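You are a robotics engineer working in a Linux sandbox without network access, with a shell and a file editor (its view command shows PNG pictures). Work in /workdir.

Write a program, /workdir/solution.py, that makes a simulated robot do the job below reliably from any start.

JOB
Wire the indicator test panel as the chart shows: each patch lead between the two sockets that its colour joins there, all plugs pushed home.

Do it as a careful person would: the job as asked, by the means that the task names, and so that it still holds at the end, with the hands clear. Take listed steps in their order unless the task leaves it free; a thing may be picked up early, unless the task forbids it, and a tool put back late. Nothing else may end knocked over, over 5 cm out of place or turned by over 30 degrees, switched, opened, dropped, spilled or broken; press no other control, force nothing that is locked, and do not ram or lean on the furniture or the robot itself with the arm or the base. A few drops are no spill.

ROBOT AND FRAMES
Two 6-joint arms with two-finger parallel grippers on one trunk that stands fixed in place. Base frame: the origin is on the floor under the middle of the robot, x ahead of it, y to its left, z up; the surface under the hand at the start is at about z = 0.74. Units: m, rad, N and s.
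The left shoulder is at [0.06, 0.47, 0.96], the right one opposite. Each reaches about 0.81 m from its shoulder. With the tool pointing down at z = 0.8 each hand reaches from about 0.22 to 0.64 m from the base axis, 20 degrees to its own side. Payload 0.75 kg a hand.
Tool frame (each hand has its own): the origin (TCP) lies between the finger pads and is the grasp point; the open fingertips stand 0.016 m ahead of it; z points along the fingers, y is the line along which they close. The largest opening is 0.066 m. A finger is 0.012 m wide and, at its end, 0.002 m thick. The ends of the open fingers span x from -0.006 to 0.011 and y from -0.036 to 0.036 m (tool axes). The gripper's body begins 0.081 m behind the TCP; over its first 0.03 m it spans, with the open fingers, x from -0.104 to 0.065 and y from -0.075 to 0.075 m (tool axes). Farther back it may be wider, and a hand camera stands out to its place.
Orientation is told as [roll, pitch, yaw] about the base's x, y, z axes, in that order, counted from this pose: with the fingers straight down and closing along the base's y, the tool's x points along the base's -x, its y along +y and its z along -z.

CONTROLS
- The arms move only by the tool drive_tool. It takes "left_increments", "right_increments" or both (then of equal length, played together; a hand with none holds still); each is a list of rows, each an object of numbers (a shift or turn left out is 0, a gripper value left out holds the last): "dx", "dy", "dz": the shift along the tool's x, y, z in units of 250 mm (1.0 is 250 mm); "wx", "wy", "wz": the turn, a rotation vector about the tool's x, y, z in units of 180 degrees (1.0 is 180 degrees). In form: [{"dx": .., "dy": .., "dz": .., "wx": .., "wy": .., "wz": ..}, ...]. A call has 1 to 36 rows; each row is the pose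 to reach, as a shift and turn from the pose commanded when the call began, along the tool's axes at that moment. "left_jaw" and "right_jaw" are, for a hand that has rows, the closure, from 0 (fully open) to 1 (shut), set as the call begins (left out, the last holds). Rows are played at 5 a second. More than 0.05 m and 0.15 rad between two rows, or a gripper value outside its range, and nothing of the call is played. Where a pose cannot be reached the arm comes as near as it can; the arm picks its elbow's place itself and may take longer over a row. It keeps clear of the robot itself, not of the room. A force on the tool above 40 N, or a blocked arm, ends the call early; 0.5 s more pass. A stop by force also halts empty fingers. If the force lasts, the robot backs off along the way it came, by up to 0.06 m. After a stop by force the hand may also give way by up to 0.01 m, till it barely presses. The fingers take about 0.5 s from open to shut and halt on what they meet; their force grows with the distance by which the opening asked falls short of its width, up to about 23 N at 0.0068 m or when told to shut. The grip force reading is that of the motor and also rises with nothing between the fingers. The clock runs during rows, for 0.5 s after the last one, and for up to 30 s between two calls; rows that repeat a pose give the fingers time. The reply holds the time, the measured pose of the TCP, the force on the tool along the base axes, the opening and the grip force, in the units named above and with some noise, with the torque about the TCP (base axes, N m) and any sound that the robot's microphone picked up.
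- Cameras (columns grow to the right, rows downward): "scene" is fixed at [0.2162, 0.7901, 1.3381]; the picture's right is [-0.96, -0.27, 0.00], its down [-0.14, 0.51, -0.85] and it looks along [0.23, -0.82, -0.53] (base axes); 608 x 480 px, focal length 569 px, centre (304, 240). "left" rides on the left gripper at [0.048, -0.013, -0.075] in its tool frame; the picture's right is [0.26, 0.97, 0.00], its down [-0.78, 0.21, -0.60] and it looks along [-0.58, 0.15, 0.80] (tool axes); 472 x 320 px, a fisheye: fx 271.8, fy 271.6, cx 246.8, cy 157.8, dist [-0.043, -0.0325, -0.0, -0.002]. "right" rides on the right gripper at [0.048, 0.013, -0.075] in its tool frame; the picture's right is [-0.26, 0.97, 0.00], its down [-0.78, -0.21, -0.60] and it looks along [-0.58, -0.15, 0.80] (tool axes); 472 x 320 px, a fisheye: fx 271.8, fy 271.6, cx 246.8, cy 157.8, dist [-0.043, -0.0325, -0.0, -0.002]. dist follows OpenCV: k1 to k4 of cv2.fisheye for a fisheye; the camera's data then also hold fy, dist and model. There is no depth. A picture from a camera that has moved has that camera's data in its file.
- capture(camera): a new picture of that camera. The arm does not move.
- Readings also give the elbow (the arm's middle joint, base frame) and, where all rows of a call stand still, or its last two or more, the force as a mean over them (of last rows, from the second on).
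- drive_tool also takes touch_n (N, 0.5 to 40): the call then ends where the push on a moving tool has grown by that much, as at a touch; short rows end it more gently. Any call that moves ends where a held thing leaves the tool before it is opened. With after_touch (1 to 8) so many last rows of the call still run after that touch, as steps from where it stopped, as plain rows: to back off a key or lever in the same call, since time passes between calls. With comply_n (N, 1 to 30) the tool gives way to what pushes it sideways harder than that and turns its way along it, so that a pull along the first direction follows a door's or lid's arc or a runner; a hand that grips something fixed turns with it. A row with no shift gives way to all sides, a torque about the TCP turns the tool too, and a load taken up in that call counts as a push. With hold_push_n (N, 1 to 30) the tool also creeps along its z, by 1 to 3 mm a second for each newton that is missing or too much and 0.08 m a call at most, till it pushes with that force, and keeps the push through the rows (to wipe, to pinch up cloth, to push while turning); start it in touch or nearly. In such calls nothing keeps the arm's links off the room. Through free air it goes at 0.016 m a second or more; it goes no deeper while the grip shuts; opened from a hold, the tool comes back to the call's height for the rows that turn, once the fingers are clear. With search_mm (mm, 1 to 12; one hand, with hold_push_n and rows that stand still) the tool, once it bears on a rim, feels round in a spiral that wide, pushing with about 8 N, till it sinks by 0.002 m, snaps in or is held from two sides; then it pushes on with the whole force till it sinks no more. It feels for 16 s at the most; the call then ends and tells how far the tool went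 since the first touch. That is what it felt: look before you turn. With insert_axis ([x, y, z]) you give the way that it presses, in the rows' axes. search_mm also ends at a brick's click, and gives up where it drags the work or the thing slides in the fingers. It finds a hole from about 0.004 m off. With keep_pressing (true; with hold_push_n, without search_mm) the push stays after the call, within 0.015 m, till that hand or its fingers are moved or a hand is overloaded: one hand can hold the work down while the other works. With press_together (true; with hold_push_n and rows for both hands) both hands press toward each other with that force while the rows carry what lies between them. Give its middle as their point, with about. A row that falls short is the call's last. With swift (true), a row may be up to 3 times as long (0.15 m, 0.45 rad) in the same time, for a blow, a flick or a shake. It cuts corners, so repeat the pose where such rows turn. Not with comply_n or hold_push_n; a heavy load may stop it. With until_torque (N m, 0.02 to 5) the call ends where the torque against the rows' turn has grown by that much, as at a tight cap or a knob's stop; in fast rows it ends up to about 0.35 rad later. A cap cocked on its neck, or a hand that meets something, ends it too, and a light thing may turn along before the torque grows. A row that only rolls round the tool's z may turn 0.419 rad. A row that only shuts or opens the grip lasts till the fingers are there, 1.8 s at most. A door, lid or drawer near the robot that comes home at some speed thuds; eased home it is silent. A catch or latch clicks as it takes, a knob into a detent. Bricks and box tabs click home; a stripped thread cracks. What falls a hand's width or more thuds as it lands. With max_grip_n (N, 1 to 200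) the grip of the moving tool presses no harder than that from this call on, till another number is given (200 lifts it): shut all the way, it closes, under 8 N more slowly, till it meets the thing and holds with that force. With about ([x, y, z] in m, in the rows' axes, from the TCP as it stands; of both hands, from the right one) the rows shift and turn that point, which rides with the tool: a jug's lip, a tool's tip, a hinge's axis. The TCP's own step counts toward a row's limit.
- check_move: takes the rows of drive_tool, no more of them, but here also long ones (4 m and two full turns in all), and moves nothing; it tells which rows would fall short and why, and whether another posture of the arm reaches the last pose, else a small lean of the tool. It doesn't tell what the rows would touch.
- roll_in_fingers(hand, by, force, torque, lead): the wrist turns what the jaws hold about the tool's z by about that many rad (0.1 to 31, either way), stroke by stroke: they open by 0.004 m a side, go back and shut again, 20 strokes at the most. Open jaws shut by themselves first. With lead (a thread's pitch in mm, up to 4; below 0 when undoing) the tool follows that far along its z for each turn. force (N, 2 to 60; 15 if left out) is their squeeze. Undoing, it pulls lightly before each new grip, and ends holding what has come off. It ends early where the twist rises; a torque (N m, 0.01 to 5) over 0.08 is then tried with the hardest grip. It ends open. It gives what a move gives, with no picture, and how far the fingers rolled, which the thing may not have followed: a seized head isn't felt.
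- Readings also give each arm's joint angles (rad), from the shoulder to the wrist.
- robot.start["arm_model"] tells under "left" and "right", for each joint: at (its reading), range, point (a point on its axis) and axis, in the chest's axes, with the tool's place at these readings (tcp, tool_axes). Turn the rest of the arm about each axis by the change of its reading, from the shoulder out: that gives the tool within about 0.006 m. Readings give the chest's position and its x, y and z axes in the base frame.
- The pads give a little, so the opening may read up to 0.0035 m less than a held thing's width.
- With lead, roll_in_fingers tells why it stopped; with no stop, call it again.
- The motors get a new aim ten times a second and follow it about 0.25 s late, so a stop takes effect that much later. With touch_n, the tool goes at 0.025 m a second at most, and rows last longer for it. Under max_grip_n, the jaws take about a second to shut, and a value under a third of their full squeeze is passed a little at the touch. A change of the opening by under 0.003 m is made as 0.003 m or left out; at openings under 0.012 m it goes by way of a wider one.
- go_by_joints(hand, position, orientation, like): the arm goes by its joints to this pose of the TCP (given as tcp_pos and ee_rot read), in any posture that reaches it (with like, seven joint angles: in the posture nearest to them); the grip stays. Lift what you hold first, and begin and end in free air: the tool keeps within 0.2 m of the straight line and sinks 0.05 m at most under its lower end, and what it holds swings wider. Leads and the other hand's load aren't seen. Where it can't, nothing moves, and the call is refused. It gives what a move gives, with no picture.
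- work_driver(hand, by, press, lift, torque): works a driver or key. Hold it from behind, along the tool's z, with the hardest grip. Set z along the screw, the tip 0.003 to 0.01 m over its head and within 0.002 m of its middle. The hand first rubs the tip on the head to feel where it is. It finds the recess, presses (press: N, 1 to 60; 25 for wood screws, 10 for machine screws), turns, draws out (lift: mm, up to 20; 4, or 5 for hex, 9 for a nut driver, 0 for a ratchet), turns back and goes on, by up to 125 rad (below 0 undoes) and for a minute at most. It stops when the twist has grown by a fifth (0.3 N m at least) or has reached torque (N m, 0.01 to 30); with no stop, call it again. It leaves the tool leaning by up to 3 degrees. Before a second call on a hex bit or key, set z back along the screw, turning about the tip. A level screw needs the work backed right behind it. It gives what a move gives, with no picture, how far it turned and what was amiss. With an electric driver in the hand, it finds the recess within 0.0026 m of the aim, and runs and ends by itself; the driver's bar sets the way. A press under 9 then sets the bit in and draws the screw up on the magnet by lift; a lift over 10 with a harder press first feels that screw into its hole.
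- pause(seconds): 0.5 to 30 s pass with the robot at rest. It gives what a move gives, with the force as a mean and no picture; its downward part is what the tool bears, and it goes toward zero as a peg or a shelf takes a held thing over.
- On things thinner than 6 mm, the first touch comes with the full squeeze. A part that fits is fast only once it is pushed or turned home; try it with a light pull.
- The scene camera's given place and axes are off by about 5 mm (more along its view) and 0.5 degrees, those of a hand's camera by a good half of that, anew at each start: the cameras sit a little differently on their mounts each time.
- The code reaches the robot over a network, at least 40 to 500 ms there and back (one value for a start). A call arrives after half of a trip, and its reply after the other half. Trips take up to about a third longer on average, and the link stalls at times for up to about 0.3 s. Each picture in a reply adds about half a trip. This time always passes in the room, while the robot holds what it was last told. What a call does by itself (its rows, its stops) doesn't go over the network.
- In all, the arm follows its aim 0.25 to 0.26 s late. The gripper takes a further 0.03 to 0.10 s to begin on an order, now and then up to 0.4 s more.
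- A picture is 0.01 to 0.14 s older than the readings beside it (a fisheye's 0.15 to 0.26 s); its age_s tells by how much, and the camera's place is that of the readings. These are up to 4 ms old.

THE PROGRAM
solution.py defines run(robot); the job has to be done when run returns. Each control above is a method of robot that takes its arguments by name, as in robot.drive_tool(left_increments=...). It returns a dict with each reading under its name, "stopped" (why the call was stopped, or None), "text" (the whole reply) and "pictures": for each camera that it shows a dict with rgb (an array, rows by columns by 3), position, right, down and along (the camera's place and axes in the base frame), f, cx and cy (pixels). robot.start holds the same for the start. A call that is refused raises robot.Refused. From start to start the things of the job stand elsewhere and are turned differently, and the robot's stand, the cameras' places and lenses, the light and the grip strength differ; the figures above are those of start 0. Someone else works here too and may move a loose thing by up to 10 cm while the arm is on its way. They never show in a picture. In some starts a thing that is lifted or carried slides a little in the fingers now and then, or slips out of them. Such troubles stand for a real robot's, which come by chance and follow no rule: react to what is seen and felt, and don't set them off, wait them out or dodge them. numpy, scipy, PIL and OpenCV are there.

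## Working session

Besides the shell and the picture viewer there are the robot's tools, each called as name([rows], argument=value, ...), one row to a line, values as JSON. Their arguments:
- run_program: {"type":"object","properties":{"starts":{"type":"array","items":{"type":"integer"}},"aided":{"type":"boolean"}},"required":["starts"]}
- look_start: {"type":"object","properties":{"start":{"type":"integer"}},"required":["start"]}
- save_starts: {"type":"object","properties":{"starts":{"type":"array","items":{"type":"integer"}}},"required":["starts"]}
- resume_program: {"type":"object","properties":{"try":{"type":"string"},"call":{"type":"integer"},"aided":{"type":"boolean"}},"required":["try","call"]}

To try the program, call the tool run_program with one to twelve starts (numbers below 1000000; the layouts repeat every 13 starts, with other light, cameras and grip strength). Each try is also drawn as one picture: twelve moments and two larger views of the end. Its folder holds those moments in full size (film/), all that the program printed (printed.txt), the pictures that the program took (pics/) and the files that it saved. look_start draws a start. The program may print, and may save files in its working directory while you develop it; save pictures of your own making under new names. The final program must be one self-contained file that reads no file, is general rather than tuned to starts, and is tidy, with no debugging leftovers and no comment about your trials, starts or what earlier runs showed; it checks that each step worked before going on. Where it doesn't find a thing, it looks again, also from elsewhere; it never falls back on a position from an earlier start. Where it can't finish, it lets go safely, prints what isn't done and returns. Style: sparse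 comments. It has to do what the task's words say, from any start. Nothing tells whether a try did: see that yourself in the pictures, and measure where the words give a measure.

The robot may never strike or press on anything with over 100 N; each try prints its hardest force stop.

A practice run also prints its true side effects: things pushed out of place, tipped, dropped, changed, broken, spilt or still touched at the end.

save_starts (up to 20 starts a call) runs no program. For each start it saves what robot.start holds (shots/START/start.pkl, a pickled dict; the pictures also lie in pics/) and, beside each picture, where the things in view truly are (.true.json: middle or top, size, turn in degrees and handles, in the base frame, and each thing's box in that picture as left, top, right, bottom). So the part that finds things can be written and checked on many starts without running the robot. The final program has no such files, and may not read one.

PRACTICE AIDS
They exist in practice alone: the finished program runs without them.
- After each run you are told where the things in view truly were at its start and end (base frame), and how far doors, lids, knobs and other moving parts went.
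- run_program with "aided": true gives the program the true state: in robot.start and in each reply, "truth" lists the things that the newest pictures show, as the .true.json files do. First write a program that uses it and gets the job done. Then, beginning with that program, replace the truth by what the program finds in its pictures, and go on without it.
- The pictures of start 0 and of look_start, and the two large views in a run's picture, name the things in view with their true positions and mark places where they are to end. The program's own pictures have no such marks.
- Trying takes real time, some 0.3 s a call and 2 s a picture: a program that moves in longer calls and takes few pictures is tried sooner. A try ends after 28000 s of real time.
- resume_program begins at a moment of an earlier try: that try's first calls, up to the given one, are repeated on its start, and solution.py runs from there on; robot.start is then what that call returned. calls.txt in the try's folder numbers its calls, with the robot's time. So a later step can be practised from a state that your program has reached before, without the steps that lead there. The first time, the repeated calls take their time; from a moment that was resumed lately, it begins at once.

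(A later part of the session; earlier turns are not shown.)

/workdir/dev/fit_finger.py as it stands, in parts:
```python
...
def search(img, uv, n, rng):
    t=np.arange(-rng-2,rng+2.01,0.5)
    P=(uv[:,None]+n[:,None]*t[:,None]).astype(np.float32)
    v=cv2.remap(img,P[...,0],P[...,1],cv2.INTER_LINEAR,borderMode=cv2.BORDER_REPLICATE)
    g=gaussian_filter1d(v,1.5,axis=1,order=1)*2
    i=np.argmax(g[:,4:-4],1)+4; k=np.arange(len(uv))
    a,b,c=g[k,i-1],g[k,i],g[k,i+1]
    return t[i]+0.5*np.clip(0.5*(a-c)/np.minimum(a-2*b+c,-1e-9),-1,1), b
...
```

View /workdir/runs/013_start26/maps.png

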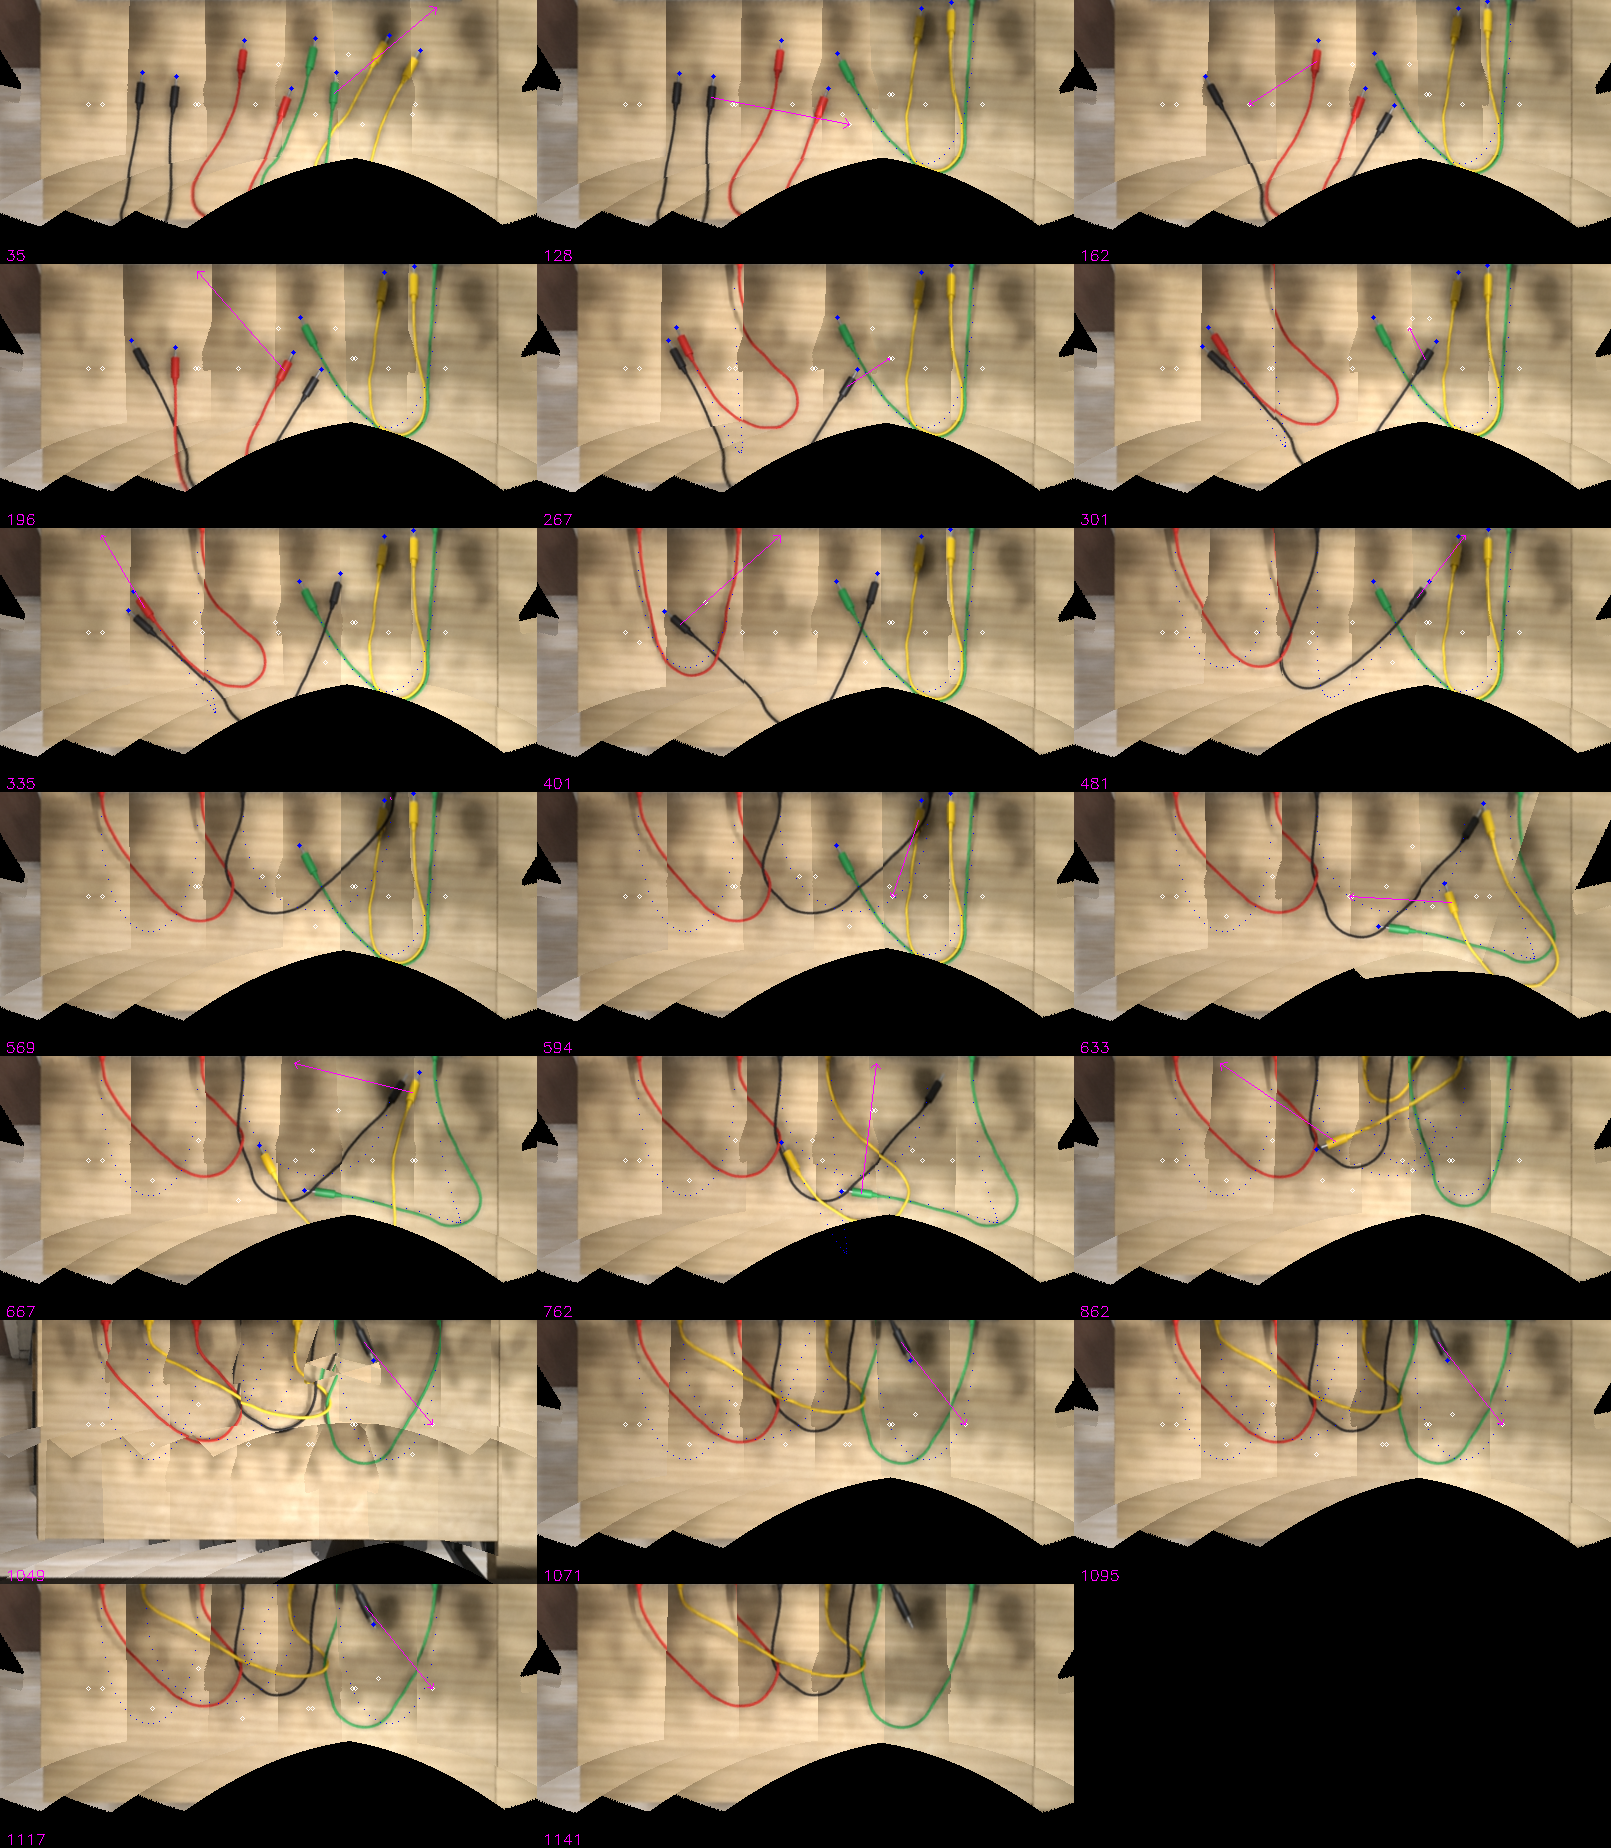

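```bash
cd /workdir; cat > dev/stops.py <<'E'
import sys,glob,re,collections
C=collections.Counter()
for f in sorted(glob.glob(f'/workdir/runs/{sys.argv[1]}_*/dbg.txt')):
    L=[l.rstrip() for l in open(f) if 'TEXT' not in l or 'heard' in l]
    for i,l in enumerate(L):
        if 'STOPPED' in l:
            prev=[x for x in L[max(0,i-6):i] if not re.search(r'\] +(go|look|pin) ',x)]
            p=prev[-1] if prev else L[i-1]
            kind='force' if 'force on' in l else 'left' if 'held thing' in l else 'blocked'
            k=re.sub(r'^\[\d+\] +','',p).split()[0]; C[kind,k]+=1
            if len(sys.argv)>2 and kind in sys.argv[2]: print(f.split('/')[-2][-2:],l.split()[0],re.search(r'row \d+',l).group(),re.sub(r' +',' ',p)[:95])
print(C)
E
python3 dev/stops.py 013 left,blocked; grep -h -E "press|heard|MOVE|  socket" runs/013_start27/dbg.txt | sed 's/  */ /g' | cut -c1-100 | head -60
```

```text
26 [89] row 3 [88] press 23 miss [ 2.9 0.3 -1.4] F [-22.4 -3.7 -0.3] 0.0105 TRUE [ -17.5 -259.2 41. ] 0 88
26 [611] row 9 [610] held tip [-109.9 -147.4 32.1] mid [-137.9 -146.8 31.7] yp [-1.3 0.8] x [ 0.6 -0.1 0.2] 0.
28 [254] row 3 [253] measured [-105.6 74.5 28.5] yp [ 7.8 -0.9] x [ 0.5 -0.1 -0.5] 1.1866 1.0 True
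28 [554] row 1 [545] socket 7 gap 5.4381 [0.4 0.2] [-1.1 0.9] 0.93 43 TRUE [ -13.7 -246.2 40. ] -1 91
30 [224] row 7 [215] socket 7 gap 5.111 [0.3 0.4] [0.1 1.3] 1.0 55 TRUE [ -14.1 -243.1 40. ] 0 90
30 [372] row 1 [364] socket 4 gap 4.6199 [-0.1 0.1] [0.5 0.8] 0.96 53 TRUE [-14.1 -31.1 40. ] 1 90
30 [795] row 12 [794] press 11 miss [5.7 0.9 1.4] F [-15.7 8.3 0.3] 0.0065 TRUE [-13.1 -99.1 40. ] 2 90
30 [847] row 3 [844] measured [-109.8 -74.6 26. ] yp [-102.3 -2.5] x [ 0.1 0.1 -0.7] 2.1752 0.89 True
30 [1382] row 3 [1375] socket 2 gap 2.9461 [-0.1 0.1] [-0. 1.] 1.0 55 TRUE [-11.1 114.9 39. ] 0 92
31 [305] row 3 [298] socket 3 gap 4.5465 [-0.5 -0.1] [-0.2 0.1] 0.71 37 TRUE [-21.7 40.8 40. ] 1 90
31 [947] row 2 [940] socket 7 gap 6.0346 [0.4 0.2] [-0.4 0.8] 0.89 40 TRUE [ -22.7 -248.2 40. ] 0 91
32 [313] row 3 [312] press 23 miss [1.3 0.4 0.5] F [-16.3 -1.1 -4.1] 0.0102 TRUE [-5.8 36.7 40. ] 0 90
32 [393] row 3 [392] press 26 miss [ 2.7 0.9 -1.6] F [-30.6 -9.9 1. ] 0.0102 TRUE [ -7.8 -186.3 41. ] 0 88
32 [766] row 2 [757] socket 1 gap 5.8738 [-0. 0.] [0.2 0.6] 0.96 53 TRUE [-10.8 180.7 40. ] 0 90
32 [781] row 4 [773] socket 1 gap 5.4135 [-0.1 0. ] [0.3 0.6] 0.95 52 TRUE [-10.8 180.7 40. ] 0 91
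36 [98] row 1 [97] TEXT ['heard: snap']
36 [491] row 3 [490] before grip [ 4. 4.7 20.4]
36 [718] row 2 [710] socket 4 gap 5.9503 [-0.1 0.1] [0.6 0.5] 0.76 42 TRUE [-17.5 -36.1 39. ] 1 91
Counter({('force', 'press'): 35, ('left', 'socket'): 9, ('left', 'press'): 4, ('force', 'feed'): 3, ('force', 'measured'): 2, ('blocked', 'held'): 1, ('left', 'measured'): 1, ('blocked', 'measured'): 1, ('force', 'before'): 1, ('force', 'MISHAP'): 1, ('force', 'REFUSED'): 1, ('force', 'look'): 1, ('left', 'TEXT'): 1, ('left', 'before'): 1, ('force', 'lying'): 1, ('force', 'socket'): 1})
[35] MOVE left black [-79.8 205.7] > None [-160. -45.] tilt/lean [15. -0. -0.] 0.013 False
[69] MOVE left black [-63.3 241.7] > 3 [-14.5 38.5] tilt/lean [20. -0. -0.] 0.013 False
[112] socket 3 gap 6.0293 [-0.1 -0.1] [0.5 0.1] 0.69 35 TRUE [-17.3 37.1 39. ] 0 91
[121] press 8 miss [10.5 0.8 -0.2] F [-13.4 3.6 1.4] 0.0059 TRUE [-17.3 37.1 39. ] 1 92
[122] press 11 miss [10.4 0.9 -0.1] F [-14.4 4. 1.3] 0.0059 TRUE [-17.3 37.1 39. ] 1 92
[123] press 14 miss [10.2 1.1 -0.1] F [-16.3 2.6 3.2] 0.0059 TRUE [-17.3 37.1 39. ] 1 91
[124] press 17 miss [ 9.4 1.6 -0.4] F [-7.8 -7.4 3.4] 0.0059 TRUE [-16.3 37.1 40. ] 1 91
[125] TEXT ['heard: snap']
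[125] press 20 miss [ 3.1 -0.1 -2.5] F [-11.3 -1.7 -2.1] 0.0076 TRUE [-12.3 38.1 40. ] 0 89
[128] socket 3 gap 0.6281 [-0. -0.] [-0.1 -0. ] 0.58 32 TRUE [-12.3 38.1 40. ] 0 90
[134] socket 3 gap 0.2091 [-0. 0.] [-0.2 -0.1] 0.67 37 TRUE [-12.3 38.1 40. ] 0 90
[151] MOVE left red [-116.7 55.6] > 0 [-14.5 251.5] tilt/lean [20. -0. -0.] 0.021 False
[191] socket 0 gap 8.8549 [-0.4 0.1] [1.3 1.4] 0.91 49 TRUE [-20.3 250.1 39. ] 1 91
[200] press 8 miss [ 7.5 -0.3 0.2] F [-6.9 -1.5 0.3] 0.0076 TRUE [-17.3 251.1 40. ] -1 91
[201] press 11 miss [6.3 0.4 0.4] F [-20.2 1.5 -0.3] 0.0076 TRUE [-16.3 250.1 40. ] 0 91
[202] press 14 miss [ 5. 0.5 -0.1] F [-21.9 1.5 -0.2] 0.0076 TRUE [-15.3 250.1 40. ] 0 90
[203] TEXT ['heard: snap']
[203] press 17 miss [ 2.8 0.1 -1.3] F [-24.5 2.5 -2.3] 0.0076 TRUE [-13.3 250.1 40. ] 1 89
[206] socket 0 gap 0.2754 [-0.2 0.3] [-0.1 1.5] 0.89 49 TRUE [-13.3 250.1 40. ] 0 90
[222] MOVE left red [-106.9 9.5] > 2 [-14.5 106.5] tilt/lean [20. -0. -0.] 0.013 False
[261] socket 2 gap 4.3568 [-0.1 0.1] [0.2 0.1] 0.85 46 TRUE [-16.3 105.1 40. ] 0 89
[270] press 8 miss [8.1 1.2 2.2] F [-8.9 -0.4 -0.3] 0.0057 TRUE [-16.3 105.1 40. ] 1 90
[271] press 11 miss [7.9 1.2 2.3] F [-16.6 6.2 -1.4] 0.0057 TRUE [-16.3 105.1 40. ] 1 90
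[272] press 14 miss [7.1 1.4 1.9] F [-15. 1.8 -2.3] 0.0057 TRUE [-15.3 105.1 40. ] 1 90
[273] press 17 miss [5.8 0.7 1.2] F [-17.1 1.2 -3.3] 0.0059 TRUE [-14.3 105.1 40. ] 0 89
[274] press 20 miss [5.5 0.8 1.2] F [-25.6 6.3 -3.8] 0.0059 TRUE [-14.3 105.1 41. ] 0 89
[275] TEXT ['heard: snap']
[275] press 23 miss [4.5 0.7 1. ] F [-20.5 1.9 -6.6] 0.0059 TRUE [-13.3 105.1 41. ] 0 88
[278] socket 2 gap -0.1968 [-0.3 0.2] [-0.2 1.1] 0.96 53 TRUE [-13.3 105.1 40. ] 0 89
[294] MOVE right yellow [-144.4 -135.6] > None [-160. -5.] tilt/lean [20. 0. 8.] 0.013 False
[328] MOVE right green [ -58.4 -132.3] > 7 [ -14.5 -251.5] tilt/lean [20. 0. 0.] 0.013 False
[367] socket 7 gap 4.8713 [0.2 0.4] [0.2 1.4] 1.0 55 TRUE [ -17.3 -252.9 40. ] 0 90
[376] press 8 miss [ 6.4 -1.5 0.3] F [-19.3 -7.9 -0.1] 0.0073 TRUE [ -17.3 -251.9 40. ] -2 90
[377] press 11 miss [ 5.9 -1.7 0.2] F [-16.4 -2.8 -0.2] 0.0074 TRUE [ -16.3 -251.9 40. ] -1 90
[378] press 14 miss [ 4.1 -1.1 -0.2] F [-12.1 1. -0.4] 0.0074 TRUE [ -15.3 -251.9 40. ] -1 90
[379] TEXT ['heard: snap']
[379] press 17 miss [ 2.7 -0.9 -1.1] F [-26.4 -8. -4.1] 0.0074 TRUE [ -13.3 -251.9 41. ] 0 89
[382] socket 7 gap 0.4967 [0. 0.3] [-0.1 0.4] 0.98 54 TRUE [ -13.3 -251.9 40. ] 0 89
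[398] MOVE left black [-170.8 127.9] > None [-160. 270.] tilt/lean [15. -0. -0.] 0.009 False
[432] MOVE right green [-74.2 -83. ] > 5 [ -14.5 -106.5] tilt/lean [20. 0. 10.] 0.013 False
[473] socket 5 gap 5.6247 [0.2 0.3] [0.6 0.7] 0.93 51 TRUE [ -17.3 -107.9 40. ] 1 90
[482] press 8 miss [ 7. -1.2 -0.1] F [-14.7 -7.4 -0.8] 0.0074 TRUE [ -17.3 -106.9 40. ] -1 90
[483] press 11 miss [ 6.7 -1.3 -0.3] F [-20.7 -11.9 -1. ] 0.0076 TRUE [ -17.3 -106.9 40. ] -1 90
[484] press 14 miss [ 6.4 -1.3 0.2] F [-14.2 -0.1 -1.4] 0.0076 TRUE [ -17.3 -106.9 40. ] -1 91
[485] press 17 miss [ 6.1 -1.5 0.3] F [-16.8 1.1 -1.6] 0.0076 TRUE [ -16.3 -106.9 40. ] -1 91
[486] press 20 miss [ 5.4 -1.5 0.3] F [-27.4 -9.9 -1.6] 0.0076 TRUE [ -16.3 -106.9 40. ] -1 90
[487] TEXT ['heard: snap']
[487] press 23 miss [ 2. -0. -0.8] F [-18.5 1.2 -4.6] 0.0076 TRUE [ -12.3 -107.9 40. ] 0 89
[490] socket 5 gap -0.5191 [0.3 0.3] [-0.4 0.5] 0.95 52 TRUE [ -12.3 -106.9 40. ] -1 90
[506] MOVE right yellow [-123.6 -184.6] > 4 [-14.5 -38.5] tilt/lean [20. 0. 30.] 0.017 False
[546] socket 4 gap 6.6802 [0.1 0.2] [0.1 0.4] 0.89 49 TRUE [-18.3 -38.9 40. ] 0 91
[555] press 8 miss [11.2 -2.4 0.9] F [-14.2 -7.3 3.3] 0.0057 TRUE [-18.3 -38.9 40. ] -2 90
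[556] press 11 miss [11.3 -2. 1. ] F [-24.1 -14.7 -0.6] 0.0057 TRUE [-18.3 -38.9 40. ] -2 90
[557] press 14 miss [10.6 -1.7 0.7] F [-19.3 -6.6 -2.2] 0.0057 TRUE [-18.3 -38.9 40. ] -1 90
[558] press 17 miss [10.1 -1.7 0.4] F [-11. 4.7 -1.2] 0.0057 TRUE [-17.3 -38.9 40. ] -2 90
[559] press 20 miss [ 9.8 -1.7 0.2] F [-17.1 0.7 -1.9] 0.0057 TRUE [-17.3 -38.9 40. ] -2 89
[567] socket 4 gap 4.5032 [0.3 0. ] [-1.2 1. ] 0.96 53 TRUE [-17.3 -38.9 40. ] -1 90
[576] press 8 miss [6.7 1. 0.4] F [-9.2 3.3 1.4] 0.0073 TRUE [-17.3 -39.9 40. ] 2 90
[577] press 11 miss [6.4 1. 0.7] F [-16.9 8.4 -0.2] 0.0074 TRUE [-17.3 -39.9 40. ] 2 90
[578] press 14 miss [6.2 1.2 0.8] F [-9.6 -1.9 -0.7] 0.0076 TRUE [-17.3 -39.9 40. ] 2 90
```

```bash
cd /workdir; cat > dev/presses.py <<'E'
import sys,glob,re
for f in sorted(glob.glob(f'/workdir/runs/{sys.argv[1]}_*/dbg.txt')):
    out=[]; cur=None; sock=None; hand='?'
    for l in open(f):
        m=re.search(r'\]   go (.)',l)
        if m: hand=m.group(1)
        m=re.search(r'socket (\d) gap',l)
        if m: sock=m.group(1)
        m=re.search(r'press (\S+) miss \[(.*?)\] F \[.*?\] (\S+) TRUE \[.*?\] (-?\d+) (\d+)',l)
        if m:
            mi=[float(x) for x in m.group(2).split()]
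            if cur is None: cur=dict(s=sock,h=hand,e='-',rows=[]); out.append(cur)
            cur['rows'].append((int(m.group(1)),mi,float(m.group(3)),int(m.group(4)),int(m.group(5))-90))
        elif 'snap' in l and cur: cur['e']='S'
        elif 'STOPPED' in l and cur: cur['e']=cur['e'].strip('-')+('F' if 'force on' in l else 'L'); cur=None
        elif 'socket' in l or 'MOVE' in l: cur=None
    def fmt(c):
        r=c['rows'][-2] if len(c['rows'])>1 and 'S' in c['e'] else c['rows'][-1]
        return '%s%s:%d%s w%.0f y%+.1f z%+.1f(%d,%d)'%(c['s'],c['h'],c['rows'][-1][0],c['e'],r[2]*1e4,r[1][1],r[1][2],r[3],r[4])
    print(f.split('/')[-2][-2:],' | '.join(fmt(c) for c in out))
E
python3 dev/presses.py 013
```

```text
26 7r:23L w105 y+0.3 z-1.4(0,-2) | 7r:17S w67 y-0.9 z+0.8(-1,0) | 2l:20S w76 y+0.6 z+0.4(1,0) | 0l:11S w73 y+0.4 z+1.1(0,2) | 3l:23F w76 y+0.5 z-0.1(0,-1) | 6r:20S w73 y-1.0 z+0.7(-1,1) | 6r:20- w76 y-0.1 z-0.5(0,-1) | 4r:23F w76 y-0.3 z+0.3(-1,-1) | 4l:23S w78 y+0.5 z+1.1(1,-1) | 5r:26F w76 y-0.6 z+0.4(-1,-1) | 5r:26F w78 y-0.2 z+1.3(0,1) | 1l:20S w76 y+1.0 z+0.0(1,-1) | 1l:23F w78 y+0.8 z+0.6(1,0) | 5r:26F w76 y-0.7 z+0.9(-1,0)
27 3l:20S w59 y+1.6 z-0.4(1,1) | 0l:17S w76 y+0.5 z-0.1(0,0) | 2l:23S w59 y+0.8 z+1.2(0,-1) | 7r:17S w74 y-1.1 z-0.2(-1,0) | 5r:23S w76 y-1.5 z+0.3(-1,0) | 4r:20F w57 y-1.7 z+0.2(-2,-1) | 4l:26S w76 y+0.7 z+0.6(1,0) | 1l:20S w74 y+0.7 z-0.4(1,-1) | 6r:17S w76 y-0.6 z-0.8(-1,-1) | 7r:29F w76 y-1.4 z+0.1(-1,0)
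28 3l:23S w60 y+1.1 z-0.4(1,0) | 3l:26F w76 y+0.8 z-0.2(1,0) | 6r:17S w58 y-1.3 z-0.6(-2,0) | 0l:8- w72 y+0.1 z-0.6(0,-1) | 0l:23F w76 y+0.0 z+0.8(0,0) | 2l:14S w76 y+0.7 z+0.8(1,0) | 7r:17S w78 y+0.4 z+1.0(-1,0) | 1l:11S w60 y+0.9 z+0.3(1,0) | 5l:14S w68 y+0.7 z+1.9(1,0) | 4l:14S w58 y+1.0 z-0.5(1,0) | 4l:17F w76 y+0.0 z+0.0(0,0)
29 0l:11S w78 y+0.2 z+0.2(1,1) | 3l:20S w84 y+0.7 z+0.3(1,1) | 2l:11S w76 y+0.5 z+1.1(1,0) | 6r:14S w67 y-1.1 z-0.3(-1,0) | 6r:14- w76 y-0.3 z+0.2(-1,0) | 4r:20S w78 y-0.5 z+0.1(-1,0) | 7r:17S w76 y-0.0 z-0.5(0,-1) | 5r:14- w76 y-0.1 z-1.6(0,-1) | 1l:23S w67 y-0.3 z-0.7(0,-1) | 5r:29- w81 y-0.5 z+0.5(-1,0)
30 3l:11S w59 y+0.6 z+0.2(1,0) | 7r:14S w73 y-0.9 z+0.4(-1,0) | 4l:23F w88 y-0.4 z-1.4(0,-1) | 0l:11S w59 y+0.4 z-0.0(1,0) | 1l:29F w69 y+0.6 z+0.3(1,-1) | 1l:20F w76 y+0.7 z+0.6(1,0) | 5l:11L w65 y+0.9 z+1.4(2,0) | 5l:11S w76 y+0.6 z+0.8(1,-1) | 2l:26F w69 y+0.1 z-0.9(1,0) | 2l:29F w73 y+1.2 z+0.2(2,0) | 1l:20F w73 y+0.3 z-0.5(2,1) | 2l:29F w59 y+0.9 z+0.1(2,0) | 4l:20S w73 y+0.8 z+1.2(2,0) | 1l:23F w76 y+0.6 z+0.5(1,0) | 2l:23F w69 y+0.2 z-0.6(0,1) | 1l:26F w78 y+1.0 z+0.6(1,1)
31 0l:17S w67 y+0.6 z-0.3(1,0) | 2l:20S w76 y+1.3 z-0.1(2,1) | 3r:17S w76 y-1.1 z+1.5(-1,0) | 5r:23S w76 y-0.7 z-0.5(-1,0) | 6r:17S w76 y-1.0 z-0.5(-1,0) | 4r:23S w76 y-0.4 z-0.2(0,-1) | 7r:20S w67 y-0.5 z+0.2(-1,-1)
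32 7r:14S w75 y-0.6 z-0.4(-1,0) | 5r:23S w59 y-0.1 z+0.0(0,-2) | 3l:11S w76 y+0.8 z+0.4(1,1) | 3l:23L w102 y+0.4 z+0.5(0,0) | 6r:26L w102 y+0.9 z-1.6(0,-2) | 6r:20S w59 y-0.8 z+0.9(-1,0) | 0l:20S w68 y+1.0 z-1.2(1,0) | 2l:11S w75 y+0.6 z-0.2(1,0) | 2l:29F w76 y+1.1 z+1.1(0,0) | 4r:20F w59 y+0.4 z-0.4(0,-1) | 4l:8F w86 y+1.7 z+0.8(2,1) | 1l:20S w76 y+1.2 z+1.1(1,0) | 4l:29F w83 y+1.5 z+1.0(2,-1) | 6r:20F w74 y-0.3 z+0.0(-1,-1)
33 3l:23S w79 y+0.0 z-0.8(1,0) | 3l:20- w76 y-0.0 z+0.1(1,1) | 3l:20- w77 y-0.2 z-0.6(1,0) | 7r:8- w59 y-0.4 z+0.7(-1,0) | 7r:29- w76 y-0.3 z+0.9(0,0) | 0l:8- w58 y+0.5 z-0.3(1,0) | 6r:20S w76 y-1.3 z+0.3(-1,1) | 2l:17- w76 y-0.0 z+0.0(1,-1) | 2l:17- w59 y+0.5 z+0.6(1,0) | 4r:17F w59 y-0.5 z-1.3(-1,-1) | 5l:20F w59 y-0.1 z+1.6(2,0) | 5r:17S w76 y-0.7 z-0.3(0,0) | 1l:14S w68 y+0.4 z-0.5(1,0)
34 0l:11S w76 y+1.3 z+1.0(0,1) | 2l:17S w76 y+1.0 z+0.2(0,-1) | 3l:23S w76 y+0.9 z-0.3(0,-1) | 3l:20- w119 y+0.6 z-1.3(0,0) | 7r:17S w67 y-0.8 z-0.1(0,-1) | 4r:17S w74 y-1.4 z+0.8(-1,0) | 4r:17- w65 y-0.8 z+0.1(-1,-1) | 1l:29F w76 y+2.0 z+0.3(2,0) | 1l:26F w67 y+1.8 z-0.4(1,-1) | 5l:20S w79 y+0.5 z+2.0(-1,0) | 5l:23F w79 y+1.5 z+0.9(1,0)
35 0l:11S w58 y+0.5 z+2.3(0,1) | 3r:29F w78 y-2.4 z+1.1(-1,-1) | 2l:14S w58 y+0.9 z+1.6(1,1) | 6r:29F w78 y-1.3 z+1.1(0,-1) | 6r:8- w58 y-1.7 z+1.8(-1,0) | 6r:29F w75 y-1.5 z+1.7(0,0) | 4r:17S w75 y-2.0 z-0.4(-2,0) | 7r:17S w78 y-0.5 z-1.3(0,-1) | 5r:11S w61 y-1.2 z-0.1(-1,0) | 1l:23S w70 y-0.2 z+0.6(-1,-1) | 3r:23S w75 y-1.6 z+1.4(-1,0) | 5r:29F w78 y-1.4 z+1.4(0,0)
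36 7r:17- w75 y-0.8 z-0.1(-1,-1) | 3l:26S w68 y+2.4 z+0.1(2,0) | 5l:20S w75 y+1.3 z+1.8(1,0) | 0l:8- w75 y+0.5 z+0.4(2,-1) | 2l:20S w75 y+1.7 z+0.8(2,1) | 4l:23S w75 y+1.2 z+1.4(0,-1) | 1l:17- w75 y+1.1 z+0.5(1,-1) | 1l:17- w75 y+1.5 z+0.1(1,-1) | 6r:14S w75 y-1.1 z+0.1(-1,0) | 3l:20- w78 y+1.5 z+0.8(1,0)
37 
```

```bash
cd /workdir; ls; ls dev src; wc -l src/*.py; df -h /workdir | tail -1
```

```text
dev
pics
runs
shots
solution.py
src
start0
view
dev:
build.sh
cam.py
collect.py
cu.py
e1.py
e2.py
e3.py
e4.py
e5.py
e6.py
e7.py
exp.sh
explib.py
finger.pkl
fit_finger.py
hook.py
ins.py
joints.py
jt.py
jt2.py
lib.py
mont.py
panelfits.pkl
plot.py
presses.py
s1.py
s2.py
s3.py
s4.py
s5.py
s6.py
s7.py
s8.py
s9.py
src_011
stops.py
t1.py
t2.py
t2b.py
t3.py
t4.py
t5.py
t6.py
t7.py
t8.py
t9.py
t_bundle.py
t_col.py
t_joint.py
t_joint2.py
t_panel.py
t_steps.py
t_x.py
u1.py
u2.py
u3.py
u4.py
x1.py

src:
10_geom.py
20_panel.py
25_chart.py
30_plug.py
35_table.py
40_arm.py
50_work.py
60_plan.py
70_job.py
  160 src/10_geom.py
  163 src/20_panel.py
   42 src/25_chart.py
  101 src/30_plug.py
   86 src/35_table.py
  293 src/40_arm.py
  226 src/50_work.py
  143 src/60_plan.py
  221 src/70_job.py
 1435 total
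/dev/vda        252G  5.4G   76G   7% /
```

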